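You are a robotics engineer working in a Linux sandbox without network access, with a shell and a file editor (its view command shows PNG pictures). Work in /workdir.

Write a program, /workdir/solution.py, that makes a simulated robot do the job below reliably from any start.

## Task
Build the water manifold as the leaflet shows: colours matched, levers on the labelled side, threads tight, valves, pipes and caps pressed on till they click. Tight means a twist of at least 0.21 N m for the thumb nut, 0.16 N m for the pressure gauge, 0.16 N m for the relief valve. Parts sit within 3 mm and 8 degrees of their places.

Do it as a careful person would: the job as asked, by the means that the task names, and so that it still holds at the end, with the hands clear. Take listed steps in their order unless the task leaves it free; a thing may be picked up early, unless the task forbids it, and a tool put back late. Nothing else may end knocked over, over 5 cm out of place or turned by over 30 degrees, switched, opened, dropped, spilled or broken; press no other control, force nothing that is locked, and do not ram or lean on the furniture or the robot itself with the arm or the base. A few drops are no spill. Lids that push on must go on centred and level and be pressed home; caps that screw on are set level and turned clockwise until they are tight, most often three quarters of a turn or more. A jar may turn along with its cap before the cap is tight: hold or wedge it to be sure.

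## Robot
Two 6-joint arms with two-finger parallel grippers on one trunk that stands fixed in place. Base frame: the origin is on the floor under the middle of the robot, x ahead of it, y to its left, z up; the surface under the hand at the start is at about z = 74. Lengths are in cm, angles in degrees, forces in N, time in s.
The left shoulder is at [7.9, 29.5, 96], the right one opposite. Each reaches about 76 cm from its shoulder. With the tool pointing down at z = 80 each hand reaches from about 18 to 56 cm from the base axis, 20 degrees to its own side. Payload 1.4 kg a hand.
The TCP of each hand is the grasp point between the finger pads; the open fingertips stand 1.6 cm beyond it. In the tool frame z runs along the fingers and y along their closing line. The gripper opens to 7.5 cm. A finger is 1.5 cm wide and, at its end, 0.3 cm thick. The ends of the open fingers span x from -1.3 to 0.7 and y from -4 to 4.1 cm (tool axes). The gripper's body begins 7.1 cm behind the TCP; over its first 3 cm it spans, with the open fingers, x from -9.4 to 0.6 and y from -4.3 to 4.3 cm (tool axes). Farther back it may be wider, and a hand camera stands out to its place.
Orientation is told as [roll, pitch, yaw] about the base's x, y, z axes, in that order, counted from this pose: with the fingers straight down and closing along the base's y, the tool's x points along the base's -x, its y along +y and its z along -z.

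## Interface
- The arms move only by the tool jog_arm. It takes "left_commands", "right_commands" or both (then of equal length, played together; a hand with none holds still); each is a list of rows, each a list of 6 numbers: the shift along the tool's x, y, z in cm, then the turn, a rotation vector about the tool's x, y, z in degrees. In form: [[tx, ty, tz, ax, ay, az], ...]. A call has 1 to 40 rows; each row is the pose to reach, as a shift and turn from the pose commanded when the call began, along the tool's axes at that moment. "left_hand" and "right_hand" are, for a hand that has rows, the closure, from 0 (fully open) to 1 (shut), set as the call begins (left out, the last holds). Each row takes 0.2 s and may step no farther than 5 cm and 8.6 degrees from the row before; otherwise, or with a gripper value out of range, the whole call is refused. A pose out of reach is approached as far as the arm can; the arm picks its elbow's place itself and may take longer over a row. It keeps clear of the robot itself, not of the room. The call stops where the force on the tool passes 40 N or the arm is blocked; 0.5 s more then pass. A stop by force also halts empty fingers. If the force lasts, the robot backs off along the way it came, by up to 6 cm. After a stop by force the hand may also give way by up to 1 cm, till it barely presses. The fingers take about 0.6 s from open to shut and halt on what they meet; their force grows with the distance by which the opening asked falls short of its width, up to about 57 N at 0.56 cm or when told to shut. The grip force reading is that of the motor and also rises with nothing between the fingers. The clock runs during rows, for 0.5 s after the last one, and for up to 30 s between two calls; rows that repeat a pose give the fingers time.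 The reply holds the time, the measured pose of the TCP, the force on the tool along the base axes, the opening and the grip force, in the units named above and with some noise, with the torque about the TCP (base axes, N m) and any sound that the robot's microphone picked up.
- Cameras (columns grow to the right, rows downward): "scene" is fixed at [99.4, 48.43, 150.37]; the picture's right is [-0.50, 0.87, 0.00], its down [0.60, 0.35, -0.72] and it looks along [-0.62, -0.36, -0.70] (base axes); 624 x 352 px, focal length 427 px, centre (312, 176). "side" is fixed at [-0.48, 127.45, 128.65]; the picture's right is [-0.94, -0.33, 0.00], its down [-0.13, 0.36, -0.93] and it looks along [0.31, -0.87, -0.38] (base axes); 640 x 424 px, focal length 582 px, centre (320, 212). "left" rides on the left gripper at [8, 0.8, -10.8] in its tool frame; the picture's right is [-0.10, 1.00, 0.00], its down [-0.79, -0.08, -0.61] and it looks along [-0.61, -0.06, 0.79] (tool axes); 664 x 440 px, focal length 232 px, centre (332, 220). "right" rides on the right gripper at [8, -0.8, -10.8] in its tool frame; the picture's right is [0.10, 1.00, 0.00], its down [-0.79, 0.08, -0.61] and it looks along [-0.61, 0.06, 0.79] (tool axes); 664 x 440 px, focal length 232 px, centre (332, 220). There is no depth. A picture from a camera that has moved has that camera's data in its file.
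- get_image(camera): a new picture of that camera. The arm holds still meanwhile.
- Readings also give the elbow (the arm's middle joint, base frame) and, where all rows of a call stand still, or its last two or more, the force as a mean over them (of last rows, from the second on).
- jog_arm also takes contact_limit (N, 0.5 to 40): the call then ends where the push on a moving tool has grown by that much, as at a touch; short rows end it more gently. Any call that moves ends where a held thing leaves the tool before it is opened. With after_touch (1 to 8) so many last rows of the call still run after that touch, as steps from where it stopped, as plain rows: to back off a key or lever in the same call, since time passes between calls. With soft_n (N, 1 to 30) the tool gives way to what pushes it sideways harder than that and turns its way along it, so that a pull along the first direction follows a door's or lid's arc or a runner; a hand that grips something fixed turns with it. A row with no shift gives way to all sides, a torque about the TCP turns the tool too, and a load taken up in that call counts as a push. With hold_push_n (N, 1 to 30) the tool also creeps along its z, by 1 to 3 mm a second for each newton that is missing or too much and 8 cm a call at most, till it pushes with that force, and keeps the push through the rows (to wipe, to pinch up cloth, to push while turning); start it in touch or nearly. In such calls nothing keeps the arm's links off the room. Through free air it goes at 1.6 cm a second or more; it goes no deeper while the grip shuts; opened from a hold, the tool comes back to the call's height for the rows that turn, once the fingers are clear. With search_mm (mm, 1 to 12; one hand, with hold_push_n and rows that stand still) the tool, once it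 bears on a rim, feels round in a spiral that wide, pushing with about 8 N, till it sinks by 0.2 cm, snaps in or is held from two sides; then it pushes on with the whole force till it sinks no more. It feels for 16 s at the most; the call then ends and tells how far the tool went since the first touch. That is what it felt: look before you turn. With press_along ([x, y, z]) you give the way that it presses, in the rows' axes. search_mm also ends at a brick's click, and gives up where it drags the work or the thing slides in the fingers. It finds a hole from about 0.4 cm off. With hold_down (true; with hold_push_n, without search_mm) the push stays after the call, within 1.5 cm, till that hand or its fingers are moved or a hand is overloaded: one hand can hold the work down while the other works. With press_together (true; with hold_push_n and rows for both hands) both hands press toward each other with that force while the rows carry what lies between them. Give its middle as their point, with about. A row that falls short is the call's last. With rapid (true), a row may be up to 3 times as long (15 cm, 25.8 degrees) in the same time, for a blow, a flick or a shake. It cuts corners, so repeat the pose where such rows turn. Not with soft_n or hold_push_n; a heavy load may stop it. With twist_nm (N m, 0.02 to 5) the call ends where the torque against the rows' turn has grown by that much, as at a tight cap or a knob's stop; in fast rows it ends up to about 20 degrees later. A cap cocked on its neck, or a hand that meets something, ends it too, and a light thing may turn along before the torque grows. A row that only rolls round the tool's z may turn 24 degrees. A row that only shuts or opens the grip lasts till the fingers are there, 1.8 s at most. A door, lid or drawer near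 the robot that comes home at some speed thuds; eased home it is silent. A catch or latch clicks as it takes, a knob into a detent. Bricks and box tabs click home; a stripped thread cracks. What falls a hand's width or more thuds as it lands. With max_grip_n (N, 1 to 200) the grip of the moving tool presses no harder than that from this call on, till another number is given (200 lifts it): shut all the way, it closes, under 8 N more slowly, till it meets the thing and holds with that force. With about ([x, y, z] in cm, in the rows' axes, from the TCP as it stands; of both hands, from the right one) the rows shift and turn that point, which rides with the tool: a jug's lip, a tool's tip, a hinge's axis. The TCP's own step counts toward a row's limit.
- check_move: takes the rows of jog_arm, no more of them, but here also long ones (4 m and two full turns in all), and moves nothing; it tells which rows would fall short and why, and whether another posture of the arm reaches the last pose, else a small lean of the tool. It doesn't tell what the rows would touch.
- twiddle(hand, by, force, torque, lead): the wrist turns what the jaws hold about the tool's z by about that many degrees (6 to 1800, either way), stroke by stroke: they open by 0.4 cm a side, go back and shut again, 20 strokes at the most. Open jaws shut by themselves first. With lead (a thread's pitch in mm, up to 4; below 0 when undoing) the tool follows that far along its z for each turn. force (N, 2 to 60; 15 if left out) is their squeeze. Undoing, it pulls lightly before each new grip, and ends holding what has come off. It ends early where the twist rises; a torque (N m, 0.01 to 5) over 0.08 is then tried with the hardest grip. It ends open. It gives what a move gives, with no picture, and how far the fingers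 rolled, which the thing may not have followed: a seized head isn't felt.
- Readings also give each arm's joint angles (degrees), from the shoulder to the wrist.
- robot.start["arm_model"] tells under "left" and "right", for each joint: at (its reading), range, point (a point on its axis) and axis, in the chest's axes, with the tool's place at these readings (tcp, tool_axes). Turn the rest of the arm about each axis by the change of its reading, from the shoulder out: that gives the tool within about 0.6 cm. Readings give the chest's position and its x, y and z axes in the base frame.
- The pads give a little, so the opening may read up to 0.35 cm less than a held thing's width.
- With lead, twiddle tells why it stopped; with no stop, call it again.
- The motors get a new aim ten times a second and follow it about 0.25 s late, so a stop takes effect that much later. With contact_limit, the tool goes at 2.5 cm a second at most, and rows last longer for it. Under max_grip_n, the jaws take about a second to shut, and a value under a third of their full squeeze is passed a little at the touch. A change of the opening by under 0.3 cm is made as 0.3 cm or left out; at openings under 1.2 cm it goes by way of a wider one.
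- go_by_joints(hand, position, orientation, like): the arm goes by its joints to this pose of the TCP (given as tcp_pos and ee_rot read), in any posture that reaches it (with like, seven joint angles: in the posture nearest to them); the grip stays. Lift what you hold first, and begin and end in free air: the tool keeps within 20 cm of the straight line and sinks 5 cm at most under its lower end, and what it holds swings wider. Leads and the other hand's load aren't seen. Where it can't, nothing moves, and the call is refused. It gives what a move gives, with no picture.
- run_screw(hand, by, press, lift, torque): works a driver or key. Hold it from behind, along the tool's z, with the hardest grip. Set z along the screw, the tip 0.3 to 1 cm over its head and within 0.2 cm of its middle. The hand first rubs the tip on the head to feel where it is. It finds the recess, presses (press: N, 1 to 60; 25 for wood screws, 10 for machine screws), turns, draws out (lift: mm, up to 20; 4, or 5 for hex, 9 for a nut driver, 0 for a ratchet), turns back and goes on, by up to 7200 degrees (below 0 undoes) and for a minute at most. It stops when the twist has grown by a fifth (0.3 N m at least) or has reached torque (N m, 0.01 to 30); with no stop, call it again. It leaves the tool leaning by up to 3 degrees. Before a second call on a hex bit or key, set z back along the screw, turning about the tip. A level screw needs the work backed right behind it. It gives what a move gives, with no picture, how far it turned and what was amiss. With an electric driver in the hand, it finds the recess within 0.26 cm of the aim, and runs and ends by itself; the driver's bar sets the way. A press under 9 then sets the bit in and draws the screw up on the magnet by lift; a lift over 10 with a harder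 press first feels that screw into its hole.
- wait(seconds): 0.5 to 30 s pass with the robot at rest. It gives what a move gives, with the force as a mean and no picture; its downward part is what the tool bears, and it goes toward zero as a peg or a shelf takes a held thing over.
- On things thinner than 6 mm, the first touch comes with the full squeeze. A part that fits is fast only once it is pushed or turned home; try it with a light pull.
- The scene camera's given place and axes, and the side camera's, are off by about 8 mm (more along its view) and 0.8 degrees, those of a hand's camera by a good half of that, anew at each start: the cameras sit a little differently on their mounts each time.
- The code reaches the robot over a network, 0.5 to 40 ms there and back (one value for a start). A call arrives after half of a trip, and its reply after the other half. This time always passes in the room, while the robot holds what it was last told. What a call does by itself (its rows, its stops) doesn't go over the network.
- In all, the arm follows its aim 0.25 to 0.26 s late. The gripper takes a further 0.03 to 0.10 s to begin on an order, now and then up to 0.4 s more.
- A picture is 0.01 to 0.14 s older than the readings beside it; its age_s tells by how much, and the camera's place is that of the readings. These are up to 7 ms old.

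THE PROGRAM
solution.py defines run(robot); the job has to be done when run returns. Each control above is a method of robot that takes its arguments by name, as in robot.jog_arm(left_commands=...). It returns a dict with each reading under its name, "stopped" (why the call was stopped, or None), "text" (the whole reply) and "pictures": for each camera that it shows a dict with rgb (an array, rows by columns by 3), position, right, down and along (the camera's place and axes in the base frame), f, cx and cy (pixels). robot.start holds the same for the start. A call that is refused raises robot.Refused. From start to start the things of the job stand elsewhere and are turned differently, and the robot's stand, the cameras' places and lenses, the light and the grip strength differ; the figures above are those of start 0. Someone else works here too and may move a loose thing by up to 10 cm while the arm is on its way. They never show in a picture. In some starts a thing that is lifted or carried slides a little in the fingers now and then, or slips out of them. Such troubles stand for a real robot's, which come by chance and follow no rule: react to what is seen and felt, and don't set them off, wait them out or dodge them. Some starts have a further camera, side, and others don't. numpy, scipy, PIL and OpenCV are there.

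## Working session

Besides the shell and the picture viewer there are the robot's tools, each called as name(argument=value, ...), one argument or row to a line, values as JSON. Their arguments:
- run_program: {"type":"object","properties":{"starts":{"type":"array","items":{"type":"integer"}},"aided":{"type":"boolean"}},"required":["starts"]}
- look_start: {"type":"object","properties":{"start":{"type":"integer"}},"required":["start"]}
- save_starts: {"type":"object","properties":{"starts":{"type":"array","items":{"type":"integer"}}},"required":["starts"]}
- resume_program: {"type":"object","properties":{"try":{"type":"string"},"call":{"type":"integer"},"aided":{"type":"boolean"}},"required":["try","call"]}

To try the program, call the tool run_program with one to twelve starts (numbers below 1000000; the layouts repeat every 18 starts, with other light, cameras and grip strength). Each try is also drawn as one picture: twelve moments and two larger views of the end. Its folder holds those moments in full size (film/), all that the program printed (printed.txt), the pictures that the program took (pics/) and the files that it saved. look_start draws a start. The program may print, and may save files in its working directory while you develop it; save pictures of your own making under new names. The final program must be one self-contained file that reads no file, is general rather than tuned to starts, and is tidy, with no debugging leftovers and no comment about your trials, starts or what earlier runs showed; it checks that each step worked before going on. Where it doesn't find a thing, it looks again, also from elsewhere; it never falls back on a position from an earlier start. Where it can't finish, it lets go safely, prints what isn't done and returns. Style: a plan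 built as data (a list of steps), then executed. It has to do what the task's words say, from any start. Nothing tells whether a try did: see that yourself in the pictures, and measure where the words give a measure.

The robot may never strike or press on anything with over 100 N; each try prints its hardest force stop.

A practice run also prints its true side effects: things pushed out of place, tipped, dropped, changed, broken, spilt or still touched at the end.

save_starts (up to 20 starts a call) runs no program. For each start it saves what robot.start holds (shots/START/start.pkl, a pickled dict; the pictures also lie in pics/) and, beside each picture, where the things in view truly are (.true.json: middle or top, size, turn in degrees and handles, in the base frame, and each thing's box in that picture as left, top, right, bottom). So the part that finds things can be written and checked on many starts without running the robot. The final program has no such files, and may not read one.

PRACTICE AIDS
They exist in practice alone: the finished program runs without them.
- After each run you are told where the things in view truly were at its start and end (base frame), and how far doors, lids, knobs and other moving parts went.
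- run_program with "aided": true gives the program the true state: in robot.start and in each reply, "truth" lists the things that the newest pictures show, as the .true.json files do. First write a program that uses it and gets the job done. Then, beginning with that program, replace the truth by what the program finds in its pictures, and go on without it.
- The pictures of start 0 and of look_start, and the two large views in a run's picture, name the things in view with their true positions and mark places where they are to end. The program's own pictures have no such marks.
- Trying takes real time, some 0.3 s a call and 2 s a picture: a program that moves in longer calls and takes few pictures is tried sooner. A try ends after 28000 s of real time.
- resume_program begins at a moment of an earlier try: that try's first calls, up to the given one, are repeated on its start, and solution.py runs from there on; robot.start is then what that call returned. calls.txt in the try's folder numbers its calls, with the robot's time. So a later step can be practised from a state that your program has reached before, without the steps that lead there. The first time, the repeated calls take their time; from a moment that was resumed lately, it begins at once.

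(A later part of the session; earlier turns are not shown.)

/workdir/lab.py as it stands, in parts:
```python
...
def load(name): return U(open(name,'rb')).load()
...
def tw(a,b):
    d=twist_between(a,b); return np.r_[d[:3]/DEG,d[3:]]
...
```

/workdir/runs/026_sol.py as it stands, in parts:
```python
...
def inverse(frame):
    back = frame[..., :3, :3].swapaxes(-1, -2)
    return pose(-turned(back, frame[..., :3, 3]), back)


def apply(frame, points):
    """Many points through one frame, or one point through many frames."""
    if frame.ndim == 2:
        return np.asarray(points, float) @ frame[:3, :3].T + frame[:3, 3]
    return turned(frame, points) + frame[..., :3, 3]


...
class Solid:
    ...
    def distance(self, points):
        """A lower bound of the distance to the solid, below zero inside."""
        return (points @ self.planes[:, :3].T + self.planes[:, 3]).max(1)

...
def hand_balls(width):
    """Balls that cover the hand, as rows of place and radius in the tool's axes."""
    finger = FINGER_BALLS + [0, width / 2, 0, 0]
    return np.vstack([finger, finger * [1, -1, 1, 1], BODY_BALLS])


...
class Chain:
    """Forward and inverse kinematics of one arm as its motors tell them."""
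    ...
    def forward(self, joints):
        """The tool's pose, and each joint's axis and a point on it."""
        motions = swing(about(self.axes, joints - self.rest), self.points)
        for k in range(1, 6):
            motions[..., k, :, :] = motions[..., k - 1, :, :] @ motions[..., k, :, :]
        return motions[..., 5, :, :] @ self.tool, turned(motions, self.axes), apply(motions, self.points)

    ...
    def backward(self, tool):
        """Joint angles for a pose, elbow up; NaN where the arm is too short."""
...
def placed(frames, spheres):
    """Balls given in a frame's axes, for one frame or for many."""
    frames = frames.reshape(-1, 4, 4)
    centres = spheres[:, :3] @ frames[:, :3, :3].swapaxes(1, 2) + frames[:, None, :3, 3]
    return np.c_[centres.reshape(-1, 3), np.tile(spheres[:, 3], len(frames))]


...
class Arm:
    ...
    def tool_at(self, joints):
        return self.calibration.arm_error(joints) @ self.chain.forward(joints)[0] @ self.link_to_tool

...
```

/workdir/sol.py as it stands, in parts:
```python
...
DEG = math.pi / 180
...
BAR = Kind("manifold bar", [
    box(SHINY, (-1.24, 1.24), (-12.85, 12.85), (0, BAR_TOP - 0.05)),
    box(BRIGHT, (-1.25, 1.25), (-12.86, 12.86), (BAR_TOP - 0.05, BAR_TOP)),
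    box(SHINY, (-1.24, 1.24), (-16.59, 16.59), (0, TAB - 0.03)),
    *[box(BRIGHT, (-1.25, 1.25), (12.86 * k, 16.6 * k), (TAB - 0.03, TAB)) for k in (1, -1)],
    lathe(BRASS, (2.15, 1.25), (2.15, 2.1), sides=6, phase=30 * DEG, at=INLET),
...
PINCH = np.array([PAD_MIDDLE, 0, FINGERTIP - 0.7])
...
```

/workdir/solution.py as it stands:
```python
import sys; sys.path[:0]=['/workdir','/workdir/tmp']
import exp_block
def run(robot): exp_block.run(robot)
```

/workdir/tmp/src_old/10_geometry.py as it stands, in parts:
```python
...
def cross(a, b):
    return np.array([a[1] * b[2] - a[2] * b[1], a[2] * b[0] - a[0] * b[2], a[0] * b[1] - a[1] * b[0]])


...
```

```bash
cd /workdir
s(){ awk -F'[][]' -v a=$1 -v b=$2 '$2>=a && $2<=b' runs/026_start36/dbg.txt | grep -v "track\|rivals\|held" | cut -c1-200 | sed 's/  */ /g;s/None//;s/stopped in.*the arm/the arm/'; echo; }; s 1855 1881 | grep "press\|sink"; s 1795 1826 | grep "press\|sink" | cut -c1-30,75-; grep -c "step \[" runs/026_start36/dbg.txt; grep "step \[" runs/026_start36/dbg.txt | grep -v "step \[0. 0.\]" | awk -F'[][]' '{print $2}' | tr '\n' ' '; grep "mount [0-9]* [0-9]* \[" runs/026_start36/dbg.txt | awk 'NR%2==0' | sed 's/  */ /g' | tail -22
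```

```text
[1866] sink [ 0.37 -0.69 0.02 0.02 -0. 0.12] push 0.45 F[5. 4. 3.] T(0.2 -2.3 15.0 t0 y-55)
[1867] sink [ 0.59 -1.03 -0.06 0.04 -0.01 0.08] push 0.68 F[3. 4. 4.] T(0.2 -2.3 15.0 t0 y-55)
[1868] press 4 [ 0.05 0.08 -0.05 0.11 -0.08 0.17] trim [-0.29 0.51 0.03] [-0. 0.] F[-8. -5. -0.] [-0.01 -0.07 -0.04]  T(0.2 -2.3 15.0 t0 y-55)
[1869] press 6 [-0. 0.03 -0.07 0.14 -0.08 0.21] trim [-0.32 0.47 0.06] [-0.04 0.03] F[-3. -2. 5.] [-0.02 -0.03 -0.02]  T(0.2 -2.3 15.0 t0 y-55)
[1870] press 8 [ 0.08 -0.07 -0.07 0.14 -0.02 0.28] trim [-0.32 0.46 0.1 ] [-0.09 0.07] F[3. 2. 8.] [-0.02 0.03 0. ]  T(0.2 -2.3 15.0 t0 y-55)
[1871] press 10 [ 0.07 0. -0.07 0.14 -0.04 0.26] trim [-0.36 0.49 0.13] [-0.14 0.07] F[-0. 1. 8.] [-0.03 -0.06 -0.05]  T(0.2 -2.3 15.0 t0 y-55)
[1872] press 12 [ 0.04 -0.28 0.09 0.18 0.11 0.22] trim [-0.39 0.49 0.16] [-0.19 0.08] F[-0. -1. 13.] [-0.04 -0.15 0.02]  heard: snap T(0.2 -2.3 15.0 t0 y-55)
[1873] press 14 [ 0.19 -0.47 -0.01 0.31 0.04 0.28] trim [-0.41 0.63 0.12] [-0.26 0.02] F[ 3. 3. 14.] [-0.06 -0.05 -0.04]  T(0.2 -2.3 15.0 t0 y-55)
[1874] press 7 [ 0.05 -0.04 -0.17 0.18 -0.02 0.14] trim [-0.51 0.86 0.12] [-0.4 -0. ] F[4. 3. 6.] [-0.11 -0.21 0.07]  T(0.2 -2.3 15.0 t0 y-55)
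[1875] press 3 [-0.17 0.04 0.1 0.07 0.08 0.06] trim [-0.53 0.88 0.21] [-0.47 -0. ] F[-6. -6. -0.] [ 0.04 -0.19 0.02]  T(0.2 -2.3 15.0 t0 y-55)
[1876] press 0 [-0.19 0.01 -0.01 0.08 -0.02 0. ] trim [-0.44 0.86 0.16] [-0.49 -0.05] F[-2. 0. -1.] [-0.02 -0.12 0.02]  T(0.2 -2.3 15.0 t0 y-55)
[1805] sink [ 0.21 -0.07 -0.111 -2.3 15.1 t1 y-55)
[1806] sink [ 0.96 -0.89 -0.03 -2.3 15.1 t1 y-55)
[1807] press 4 [ 0.24 -0.34 0.1 -0.01] F[-3. -3. 2.] [ 0.08 -0.06 0. ]  T(0.1 -2.3 15.1 t1 y-55)
[1808] press 6 [-0.18 0.03 0.03 -0.04] F[-0. -1. 6.] [ 0.01 -0.04 -0.03]  T(0.1 -2.3 15.1 t1 y-55)
[1809] press 8 [-0.15 -0.14 0..02 -0.08] F[4. 4. 9.] [-0.05 0.03 -0.01]  T(0.2 -2.3 15.1 t1 y-55)
[1810] press 10 [-0.01 -0.14 0[ 0. -0.15] F[-6. -4. 7.] [-0.02 -0.15 0.01]  T(0.2 -2.3 15.1 t1 y-54)
[1811] press 12 [-0.21 -0.11 0[-0.05 -0.15] F[-2. -3. 10.] [ 0.08 -0.11 0.03]  T(0.2 -2.3 15.1 t1 y-54)
[1812] press 14 [-0.03 -0.18 0-0.07 -0.19] F[ 2. 3. 16.] [-0.03 -0.06 0.04]  T(0.2 -2.3 15.1 t1 y-54)
[1813] press 16 [ 0.04 -0.22 0[-0.11 -0.22] F[ 1. 0. 16.] [-0.01 -0.04 -0.03]  T(0.2 -2.3 15.1 t1 y-54)
[1814] press 18 [ 0.15 -0.34 00.15 -0.24] F[ 1. 1. 18.] [ 0.01 -0.03 0.01]  T(0.2 -2.3 15.1 t1 y-54)
[1815] press 20 [ 0.03 -0.27 0[-0.16 -0.29] F[ 1. 1. 20.] [ 0. -0.08 0.04]  T(0.2 -2.3 15.1 t1 y-54)
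[1816] press 22 [ 0.05 -0.1 -00.16 -0.33] F[ 1. 0. 21.] [ 0.01 -0.08 0.09]  T(0.1 -2.3 15.1 t1 y-55)
[1817] press 24 [-0.1 -0.14 0..13 -0.34] F[-0. 1. 23.] [ 0.08 -0.26 0.01]  heard: snap T(0.2 -2.3 15.0 t1 y-55)
[1818] press 26 [ 0.04 -0. 0.0.15 -0.37] F[ 0. 0. 24.] [ 0.02 -0.24 -0.05]  T(0.2 -2.3 15.0 t1 y-55)
[1819] press 14 [-0.04 0.02 -0[-0.16 -0.41] F[ 2. 1. 12.] [ 0.08 -0.2 0.06]  T(0.2 -2.3 15.0 t1 y-55)
[1820] press 6 [-0.03 0.13 -0..2 -0.46] F[2. 1. 4.] [-0.01 -0.21 -0.03]  T(0.2 -2.3 15.0 t1 y-55)
[1821] press 0 [-0.08 0.22 -0.[-0.3 -0.45] F[4. 3. 0.] [-0.06 -0.1 -0.05]  T(0.2 -2.3 15.0 t1 y-55)
211
192 193 194 195 435 436 437 438 439 440 441 442 443 749 750 751 752 753 754 755 756 757 758 759 760 761 762 763 764 765 766 767 768 769 770 771 772 773 774 775 776 777 778 779 780 781 782 783 784 785 786 787 788 789 790 791 792 [145] mount 150 161 [ 0.05 -0.19 0.08 0. 0.05 0.11]
[181] mount 0 0 [0. 0. 0. 0. 0. 0.]
[227] mount 155 163 [ 0.02 -0.01 -0.03 -0.02 -0.12 0.13]
[270] mount 130 177 [ 0.25 -0.33 0.01 -0.04 -0.04 0.09]
[423] mount 101 153 [ 0.31 0.48 0.21 -0.05 0.03 -0.05]
[654] mount 374 547 [ 0.43 0.51 0.52 -0.11 -0.06 0.12]
[737] mount 218 361 [0.38 0.42 0.75 0.42 0.16 0.07]
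[914] mount 231 453 [ 0.02 0.52 0. 0.21 -0.33 0.13]
[1001] mount 275 438 [ 0.05 0.28 0.33 0.25 -0.29 0.39]
[1049] mount 378 835 [ 0.02 1.03 1.09 0.35 -0.15 0.06]
[1186] mount 293 743 [-0.33 0.6 0.43 0.41 -0.33 0.17]
[1198] mount 390 736 [ 0.2 1.48 0.42 -0.07 -0.06 0.04]
[1295] mount 434 828 [ 0.06 1.08 0.27 -0.23 0.06 0.06]
[1373] mount 100 165 [0.2 0.26 0.96 0.11 0.01 0.13]
[1441] mount 344 579 [-0.04 1.22 0.14 -0.03 -0.07 0.12]
[1493] mount 354 578 [ 0.08 1.26 0.25 -0.02 -0.09 0.05]
[1551] mount 439 857 [ 0.01 0.7 0.5 0.07 -0.09 -0.01]
[1676] mount 258 511 [ 0.12 -0.44 0.39 -0.06 -0.06 0.07]
[1738] mount 416 704 [-0.01 1.13 0.3 0.05 -0.07 0.03]
[1794] mount 414 724 [ 0.12 1.16 0.35 0.07 -0.1 -0.02]
[1858] mount 396 648 [ 0.33 1.18 0.35 0.12 -0.03 -0.02]
```

```bash
cd /workdir && cat > tmp/b4.py <<'E'
from lab import *
import lab,re
lab.ROBOT[0]=None; job=load('runs/026_start36/ck_120.pkl')[1]; arms={a.side:a for a in job.arms}
for a in job.arms: print(a.side,a.calibration.give/DEG,a.chain.limits.T/DEG)
hist={h[0]:h for h in pickle.load(open('tmp/hist.pkl','rb'))}
seqs=[];cur=None
for l in open('runs/026_start36/dbg.txt'):
    m=re.match(r'\[(\d+)\] +press (\d+) .*T\(\S+ \S+ (\S+)',l)
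    if m:
        n=int(m[1]); 
        if int(m[2])==4 and (cur is None or n>cur[-1][0]+1): cur=[]; seqs.append(cur)
        if 'blocked' not in l: cur.append((n,float(m[3])))
A=[];B=[];S=[]
for seq in seqs:
    rows=[]
    for n,z in seq:
        _,s,c,t,r,_=hist[n]; ch=arms[s].chain; q=ch.backward(t); T,ax,pt=ch.forward(q); p=apply(t,PINCH)-2*Z
        tau=Chain.STIFFNESS*(ch.backward(c)-q); J=np.cross(ax,p-pt); rows.append((apply(t,PINCH)-z*Z,J,tau,s))
    P=np.array([r[0] for r in rows]); M=np.array([r[1].T*r[2] for r in rows]); A.append((M-M.mean(0)).reshape(-1,6)); B.append((P-P.mean(0)).ravel()); S+=[s]*len(B[-1])
    g=A[-1]@arms[s].calibration.give; print(seq[0][0],s,len(seq),'factor',round(g@B[-1]/(g@g),2),'rms',B[-1].std().round(2),(B[-1]-g*(g@B[-1]/(g@g))).std().round(2))
A=np.vstack(A);B=np.concatenate(B);S=np.array(S)
for s in arms:
    x=np.linalg.lstsq(A[S==s][:,1:5],B[S==s],rcond=None)[0]; print(s,x/DEG,(B[S==s]-A[S==s][:,1:5]@x).std())
E
./py tmp/b4.py
```

```text
left [0.   0.08 0.11 0.5  0.8  0.  ] [[-148.  -88.    2.  -88.    2. -118.]
 [ 173.  118.  175.   88.  178.  118.]]
right [0.   0.08 0.08 0.29 1.01 0.  ] [[-148.  -88.    2.  -88.    2. -118.]
 [ 173.  118.  175.   88.  178.  118.]]
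922 right 5 factor 0.81 rms 0.12 0.03
1061 left 17 factor 0.68 rms 0.21 0.08
1210 right 14 factor 0.52 rms 0.11 0.05
1247 left 16 factor 0.59 rms 0.13 0.06
1312 left 16 factor 0.55 rms 0.14 0.06
1392 right 8 factor 0.42 rms 0.12 0.05
1450 right 13 factor 0.57 rms 0.12 0.05
1569 right 6 factor 0.7 rms 0.12 0.04
1601 left 14 factor 0.74 rms 0.18 0.09
1632 left 14 factor 0.65 rms 0.12 0.05
1693 right 8 factor 0.63 rms 0.13 0.04
1751 right 14 factor 0.69 rms 0.19 0.05
1807 right 15 factor 0.77 rms 0.2 0.07
1868 right 9 factor 0.47 rms 0.08 0.06
left [0.06 0.02 0.79 1.31] 0.06648119308125071
right [0.06 0.02 0.44 0.23] 0.051613279174005024
```

```bash
cd /workdir && cat > tmp/b5.py <<'E'
from lab import *
import lab,re
lab.ROBOT[0]=None; job=load('runs/026_start36/ck_504.pkl')[1]; arm=job.arms[1]; sc=job.scene; bar=job.parts['bar']; nut=job.parts['thumb nut at the far end']
hist=pickle.load(open('tmp/hist.pkl','rb'))
for n,s,c,t,r,m in hist:
    if 484<=n<=499 or n in (445,446,447,448,449,539,540,541,542,543,574,575,576,583,584):
        q=arm.chain.backward(t); T=arm.tool_at(q); w=r['right_width']; B=placed(T,hand_balls(w)); loc=apply(inverse(bar.frame),B[:,:3])
        D=np.array([s_.distance(loc)-B[:,3] for s_ in BAR.solids]); i,j=np.unravel_index(D.argmin(),D.shape)
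        print(n,m,r['right_ee_rot'],'w',w,'pinch',apply(inverse(sc.plate)@T,PINCH),'gap',D.min().round(2),'solid',i,hand_balls(w)[j],'F',r['right_ft_force'],r['right_moment'],'lag',tw(t,c)[2].round(1))
E
./py tmp/b5.py | sed 's/  */ /g'
```

```text
445 1 [-3.0, -14.9, 120.2] w 2.68 pinch [ -0.12 -15.43 5.27] gap 0.75 solid 1 [-2.01 -1.68 -0.02 0. ] F [-2.5, -0.5, 3.8] [-0.07, -0.04, -0.03] lag 0.2
446 15 [-2.2, -17.3, 60.5] w 2.68 pinch [ -0.1 -15.2 5.37] gap 0.65 solid 1 [-1.62 1.69 0.16 0. ] F [4.9, 1.3, -0.5] [-0.03, 0.17, 0.07] lag -0.5
447 11 [-3.3, -14.5, 120.2] w 4.28 pinch [ -0.22 -15.25 5.55] gap 0.39 solid 1 [-1.53 -2.45 0.52 0. ] F [3.6, 1.4, 0.3] [0.02, 0.1, 0.01] lag 0.2
448 1 [-3.3, -14.6, 120.2] w 4.28 pinch [ -0.14 -15.47 5.42] gap 0.5 solid 1 [-1.53 -2.45 0.52 0. ] F [-0.6, -0.4, 1.5] [-0.03, 0.03, -0.02] lag 0.2
449 1 [-3.1, -14.9, 120.1] w 4.28 pinch [ -0.15 -15.55 5.23] gap 0.58 solid 1 [-1.62 -2.49 0.16 0. ] F [-2.2, -0.8, 0.7] [-0.04, -0.06, -0.02] lag 0.3
484 11 [-3.7, -13.9, 119.8] w 4.28 pinch [ -0.1 -15.46 5.05] gap 0.49 solid 1 [-1.62 -2.49 0.16 0. ] F [-1.4, -1.6, 0.3] [0.09, -0.05, -0.13] lag 0.7
485 1 [-3.7, -14.1, 120.3] w 4.28 pinch [ -0.06 -15.5 5.04] gap 0.52 solid 1 [-1.62 -2.49 0.16 0. ] F [-2.1, -0.5, -0.3] [-0.04, -0.03, -0.03] lag 0.4
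486 1 [-3.2, -14.4, 120.3] w 4.28 pinch [ -0.07 -15.49 5.05] gap 0.5 solid 1 [-1.62 -2.49 0.16 0. ] F [-2.7, -2.1, 1.1] [-0.05, -0.07, -0.03] lag 0.3
487 15 [-3.0, -17.3, 60.5] w 2.65 pinch [ 0. -15.2 5.05] gap 0.44 solid 1 [-2.01 1.67 -0.02 0. ] F [-3.7, -3.4, 0.2] [0.23, 0.21, 0.12] lag -0.2
488 11 [-3.5, -13.5, 119.9] w 4.27 pinch [ -0.03 -15.53 4.87] gap 0.35 solid 1 [-2.01 -2.47 -0.02 0. ] F [-2.9, -1.9, 1.5] [0.07, -0.05, -0.1] lag 0.5
489 1 [-3.6, -13.9, 119.8] w 4.27 pinch [ 0.03 -15.59 4.86] gap 0.35 solid 1 [-2.01 -2.47 -0.02 0. ] F [-5.7, -2.4, -0.5] [-0.02, -0.05, -0.07] lag 0.8
490 1 [-3.4, -14.0, 120.3] w 4.27 pinch [ -0.02 -15.47 4.91] gap 0.39 solid 1 [-2.01 -2.47 -0.02 0. ] F [1.0, -0.1, -1.0] [-0.03, -0.06, -0.03] lag 0.5
491 1 [-3.1, -14.8, 120.1] w 4.27 pinch [ -0.09 -15.44 4.99] gap 0.47 solid 1 [-1.62 -2.49 0.16 0. ] F [-1.3, -1.2, -1.1] [-0.05, -0.03, -0.08] lag 0.7
492 15 [-3.2, -16.9, 60.4] w 2.52 pinch [ 0. -15.2 4.99] gap 0.38 solid 1 [-2.01 1.6 -0.02 0. ] F [7.7, 0.9, -0.3] [0.24, 0.55, 0.01] lag -0.1
493 11 [-4.3, -13.7, 120.1] w 4.34 pinch [ 0. -15.33 4.94] gap 0.43 solid 4 [0.55 2.17 1.62 0. ] F [-1.0, -1.3, -0.3] [0.01, -0.02, -0.07] lag 0.5
494 1 [-3.8, -13.9, 120.5] w 4.34 pinch [ -0.01 -15.37 4.95] gap 0.42 solid 1 [-1.53 -2.48 0.52 0. ] F [-1.4, -0.6, -0.6] [-0.01, -0.04, -0.03] lag 0.2
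495 1 [-3.4, -14.3, 120.4] w 4.34 pinch [ -0.02 -15.38 4.96] gap 0.41 solid 1 [-1.53 -2.48 0.52 0. ] F [-1.8, -1.0, 0.8] [-0.04, -0.01, -0.06] lag 0.1
496 15 [-3.2, -17.9, 62.9] w 2.68 pinch [ 0.17 -15.08 5.02] gap 0.42 solid 1 [-2.01 1.68 -0.02 0. ] F [-0.6, -1.0, 0.9] [-0.05, -0.02, -0.03] lag -2.6
497 1 [-3.3, -17.7, 62.3] w 2.68 pinch [ 0.12 -15.08 5. ] gap 0.4 solid 1 [-2.01 1.68 -0.02 0. ] F [0.3, -3.6, 0.8] [0.52, 0.23, 0.27] lag -1.0
498 1 [-3.1, -17.8, 61.3] w 2.68 pinch [ 0.13 -15.07 5. ] gap 0.41 solid 1 [-2.01 1.68 -0.02 0. ] F [1.2, -2.7, 0.0] [0.48, 0.28, 0.31] lag -1.5
499 1 [-3.0, -17.8, 60.0] w 2.68 pinch [ 0.14 -15.08 5. ] gap 0.41 solid 1 [-2.01 1.68 -0.02 0. ] F [1.0, -2.6, 0.1] [0.59, 0.32, 0.47] lag -1.8
539 3 [1.2, 4.0, -16.1] w 2.54 pinch [ 0.31 -15.12 4.85] gap 0.38 solid 1 [ 0.55 1.88 -0.37 0. ] F [1.7, -1.0, -0.3] [0.11, -0.09, -0.01] lag -0.0
540 3 [1.4, 3.8, -16.1] w 2.54 pinch [ 0.37 -15.11 4.76] gap 0.37 solid 1 [ 0.55 1.88 -0.37 0. ] F [8.9, 3.7, 3.3] [-0.12, 0.12, 0.05] lag -0.0
541 1 [1.7, 3.4, -16.1] w 2.54 pinch [ 0.37 -15.16 4.77] gap 0.42 solid 1 [ 0.55 1.88 -0.37 0. ] F [3.1, 0.9, 3.3] [-0.19, 0.18, 0.0] lag 0.0
542 18 [2.2, 4.8, -90.5] w 2.52 pinch [ 0.4 -15.3 4.81] gap 0.52 solid 4 [-0.56 -1.26 1.62 0. ] F [3.8, 0.6, 1.8] [-0.23, -0.08, 0.04] lag -0.6
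543 13 [1.7, 2.9, -16.5] w 3.02 pinch [ 0.48 -15.3 4.9 ] gap 0.34 solid 1 [ 0.55 2.12 -0.37 0. ] F [-10.5, -2.6, 0.2] [0.03, -0.04, -0.09] lag 0.4
574 1 [1.1, 1.9, -15.9] w 2.97 pinch [ 0.53 -15.15 4.62] gap 0.19 solid 1 [ 0.55 2.1 -0.37 0. ] F [-4.6, -5.3, 2.6] [0.12, -0.03, -0.02] lag 0.6
575 1 [1.4, 2.4, -16.1] w 2.97 pinch [ 0.47 -15.14 4.64] gap 0.18 solid 1 [ 0.55 2.1 -0.37 0. ] F [-2.0, -3.2, 1.4] [0.01, 0.01, -0.02] lag 0.7
576 18 [3.3, 2.7, -88.3] w 2.66 pinch [ 0.31 -15.69 4.68] gap 0.37 solid 4 [-0.46 -1.58 1.62 0. ] F [-1.3, -0.6, -2.0] [-0.02, 0.52, -0.09] lag -2.7
583 1 [1.4, 2.4, -15.9] w 3.04 pinch [ 0.47 -15.18 4.63] gap 0.19 solid 1 [ 0.55 2.13 -0.37 0. ] F [0.6, -2.9, 1.1] [0.07, -0.12, -0.08] lag -0.2
584 18 [2.9, 1.1, -68.8] w 2.68 pinch [ 0.43 -15.58 4.64] gap 0.35 solid 4 [-0.46 -1.59 1.62 0. ] F [0.2, 0.4, -0.9] [-0.23, 0.38, -0.05] lag -22.2
```

```bash
cd /workdir && printf 'import sys; sys.path.insert(0,"/workdir")\nimport lab\ndef run(robot):\n    lab.main(robot)\n' > solution.py && wc src/*.py && cat lab.py ed.py build.sh
```

```text
   126    461   3660 src/10_geometry.py
    69    390   3152 src/20_solids.py
   156   1148   8637 src/25_parts.py
    33    342   2421 src/27_colours.py
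   213   1271  10756 src/30_vision.py
   215   1448  11731 src/35_detect.py
   135    918   7408 src/40_arm.py
    94    465   3976 src/45_scene.py
   234   1297  12259 src/50_motion.py
   238   1676  13219 src/60_world.py
   191   1235   9408 src/70_plan.py
   271   1661  13721 src/80_skills.py
   151    742   6650 src/85_joints.py
   234   1106  10433 src/90_job.py
  2360  14160 117431 total
"""dev harness: logging, checkpoints, fake robot for offline planning"""
import sys,os,pickle,time,traceback
sys.path.insert(0,'/workdir')
import sol,rec
from sol import *
np.set_printoptions(precision=2,suppress=True,linewidth=190)
BYNAME={k.name:k for k in STOCK}
_LOG=[None]; ROBOT=[None]
def log(*a):
    if _LOG[0] is None: _LOG[0]=open('dbg.txt','a')
    print(f'[{ROBOT[0].n if ROBOT[0] else 0}]',*a,file=_LOG[0],flush=True)
class P(pickle.Pickler):
    def persistent_id(s,o):
        if isinstance(o,Kind): return ('kind',o.name)
        if isinstance(o,(rec.Rec,Replay)): return ('robot',)
class U(pickle.Unpickler):
    def persistent_load(s,p): return BYNAME[p[1]] if p[0]=='kind' else ROBOT[0]
def save(obj,name): P(open(name,'wb')).dump(obj)
def load(name): return U(open(name,'rb')).load()
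def checkpoint(state,tag=''):
    save((ROBOT[0].n,state),f'ck_{ROBOT[0].n}.pkl'); log('checkpoint',tag)
def begin(robot):
    """wraps the robot; gives the saved state when resumed"""
    ROBOT[0]=rec.Rec(robot)
    if robot.start['time']>0:
        n,state=load(open('/workdir/resume.txt').read().strip()); ROBOT[0].n=n
        return ROBOT[0],state
    return ROBOT[0],None
class Fake:
    """a robot that stands still, for offline planning"""
    def __init__(s,start=0): s.start=pickle.load(open(f'/workdir/shots/{start}/start.pkl','rb'))
    def wait(s,**k): return s.start
    def get_image(s,camera): return s.start
def tw(a,b):
    d=twist_between(a,b); return np.r_[d[:3]/DEG,d[3:]]
def debug(shot,bodies,p,tag='',half=4.5):
    import show,cv2
    if ROBOT[0] is None: return
    im=np.hstack([show.zoom(shot,[],p,half,300),show.zoom(shot,bodies,p,half,300)])
    cv2.putText(im,tag,(50,14),0,.5,(0,255,255),1); cv2.imwrite(f'z_{ROBOT[0].n:04d}.png',im[:,:,::-1])
LAST={}; FORCE={}; PLATE0=[None]
def heard(r): return ' '.join(l for l in r['text'].split('\n') if l.startswith('heard'))
def log_force(arm,F,r):
    FORCE[arm.side]=F; LAST[0]=r
    if ROBOT[0] and (r.get('stopped') and 'twist' not in r['stopped'] or heard(r) and 'snap' not in heard(r)): log('   !!',arm.side,r.get('stopped'),heard(r),F)
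def force(arm): return 'F'+str(FORCE[arm.side].round(0))
def truth(arm,kind=None):
    """true places of things of the held kind that are near the tool, from the plate's middle"""
    kind=kind or (arm.held and arm.held.kind); T=LAST[0].get('truth') or []
    for t in T:
        if 'plate' in t['name']: PLATE0[0]=np.array([*t['centre'][:2],74])
    if not kind or PLATE0[0] is None: return ''
    c=[t for t in T if t['name']==kind.name and size(np.array(t['centre'])-arm.told[:3,3])<12]
    if not c: return ''
    t=min(c,key=lambda t:size(np.array(t['centre'])-arm.told[:3,3]))
    return 'T(%.1f %.1f %.1f t%d y%d)'%(*(np.array(t['centre'])-PLATE0[0])[:2],t['foot_top_z'][0]-74,t['tilt'],t['yaw'])
def log_plan(costs,hops,n):
    if hops>1: log('  plan failed: start',np.isfinite(costs[0]).sum((1,2)),'goal',np.isfinite(costs[1]).sum((1,2)),'stops',len(costs)-2,'checked',n)
def lean(T): return round(np.degrees(np.arccos(-T[2,2].clip(-1,1)))*np.sign(T[2,0]))
def carry_text(c): return f"{c.arm.side[0]} w{c.grasp.width} {lean(c.start@c.grasp.frame)}>{lean(c.end@c.grasp.frame)}"+('' if c.final else f" stop{c.end[:2,3].round()}{'u' if c.end[2,2]>.9 else ''}")
def log_carry(fitting,part,c): log(' carry',part.kind.name,part.centre,round(part.frame[2,2],2),carry_text(c))
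T0=time.time()
def log_step(job,fitting):
    if ROBOT[0]: checkpoint(job,f'== {fitting.name} real {time.time()-T0:.0f} cpu {time.process_time():.0f} sim {LAST[0]["time"] if LAST else 0}')
def log_trouble(fitting,t): log('TROUBLE',fitting and fitting.name,t)
def log_survey(job,shots):
    log('survey',len(shots),'missing',[k.name for k in job.scene.missing()],'trays',{k:tw(job.scene.plate,v)[2:5] for k,v in job.scene.trays.items()})
for _n in 'log tw debug heard log_force force truth log_plan log_carry log_step log_trouble log_survey'.split(): setattr(sol,_n,globals()[_n])
def replay_shot(run,n,arm):
    """the Shot that arm.look() gave at call n of a recorded run"""
    import dev
    for m,cam,p,last in dev.shots(run):
        if m==n:
            p=dict(p); p['rgb']=dev.rgb(p)
            class R:
                def wait(s,**k): return last
                def get_image(s,camera): return {'pictures':{camera:p}}
            arm.robot=R(); arm.joints=None; sh=arm.look(); return sh,p.get('truth')
def main(robot,steps=None,only=None):
    """like sol.run, but resumable"""
    robot,job=begin(robot)
    try:
        try:
            if job is None: job=Job(robot); job.prepare(); checkpoint(job,f'prepared real {time.time()-T0:.0f} cpu {time.process_time():.0f}')
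            for step in PLAN[:steps]: job.do([f for f in step if only is None or f.name in only])
        except Trouble as t: log('GIVING UP',t)
        job.finish(); checkpoint(job,f'end real {time.time()-T0:.0f} cpu {time.process_time():.0f} done {len(job.done)}')
    except Exception: log('CRASH',traceback.format_exc())
class Replay:
    """feeds a recorded run's replies back, from call n on"""
    class Refused(Exception): pass
    def __init__(s,run,n=0):
        import dev
        s.L={x[0]:x for x in rec.load(run)}; s.n=n; s.pics={(m,c):p for m,c,p,l in dev.shots(run)}
        s.start=s.L[0][3]
    def __getattr__(s,name):
        if name.startswith('__'): raise AttributeError(name)
        def call(**kw):
            import dev
            s.n+=1; n,nm,k,r=s.L[s.n]; assert nm==name,(n,nm,name)
            if name=='get_image': r=dict(r); c=kw['camera']; p=dict(s.pics[n,c]); p['rgb']=dev.rgb(p); r['pictures']={c:p}
            return r
        return call
def offline(run,ck=None):
    """a Job (or None) wired to a replay of a run; logs go to stdout"""
    run=run if '/' in run else __import__('glob').glob('/workdir/runs/'+run)[0]
    ROBOT[0]=Replay(run,ck or 0); _LOG[0]=sys.stdout; os.makedirs('/workdir/tmp/off',exist_ok=True); run=os.path.abspath(run)
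    job=load(f'{run}/ck_{ck}.pkl')[1] if ck else None
    os.chdir('/workdir/tmp/off'); os.system('rm -f z_*.png'); return job
def sub(f,a,b,n=1):
    import glob
    f=glob.glob('/workdir/src/'+f+'*')[0]; s=open(f).read(); assert a in s,(f,a); open(f,'w').write(s.replace(a,b,n))
def between(f,a,b,new):
    import glob
    f=glob.glob('/workdir/src/'+f+'*')[0]; s=open(f).read(); i=s.index(a); j=s.index(b,i+1) if b else len(s); open(f,'w').write(s[:i]+new+s[j:])
#!/bin/bash
cd /workdir; cat src/*.py > sol.py; python3 -m py_compile sol.py
```

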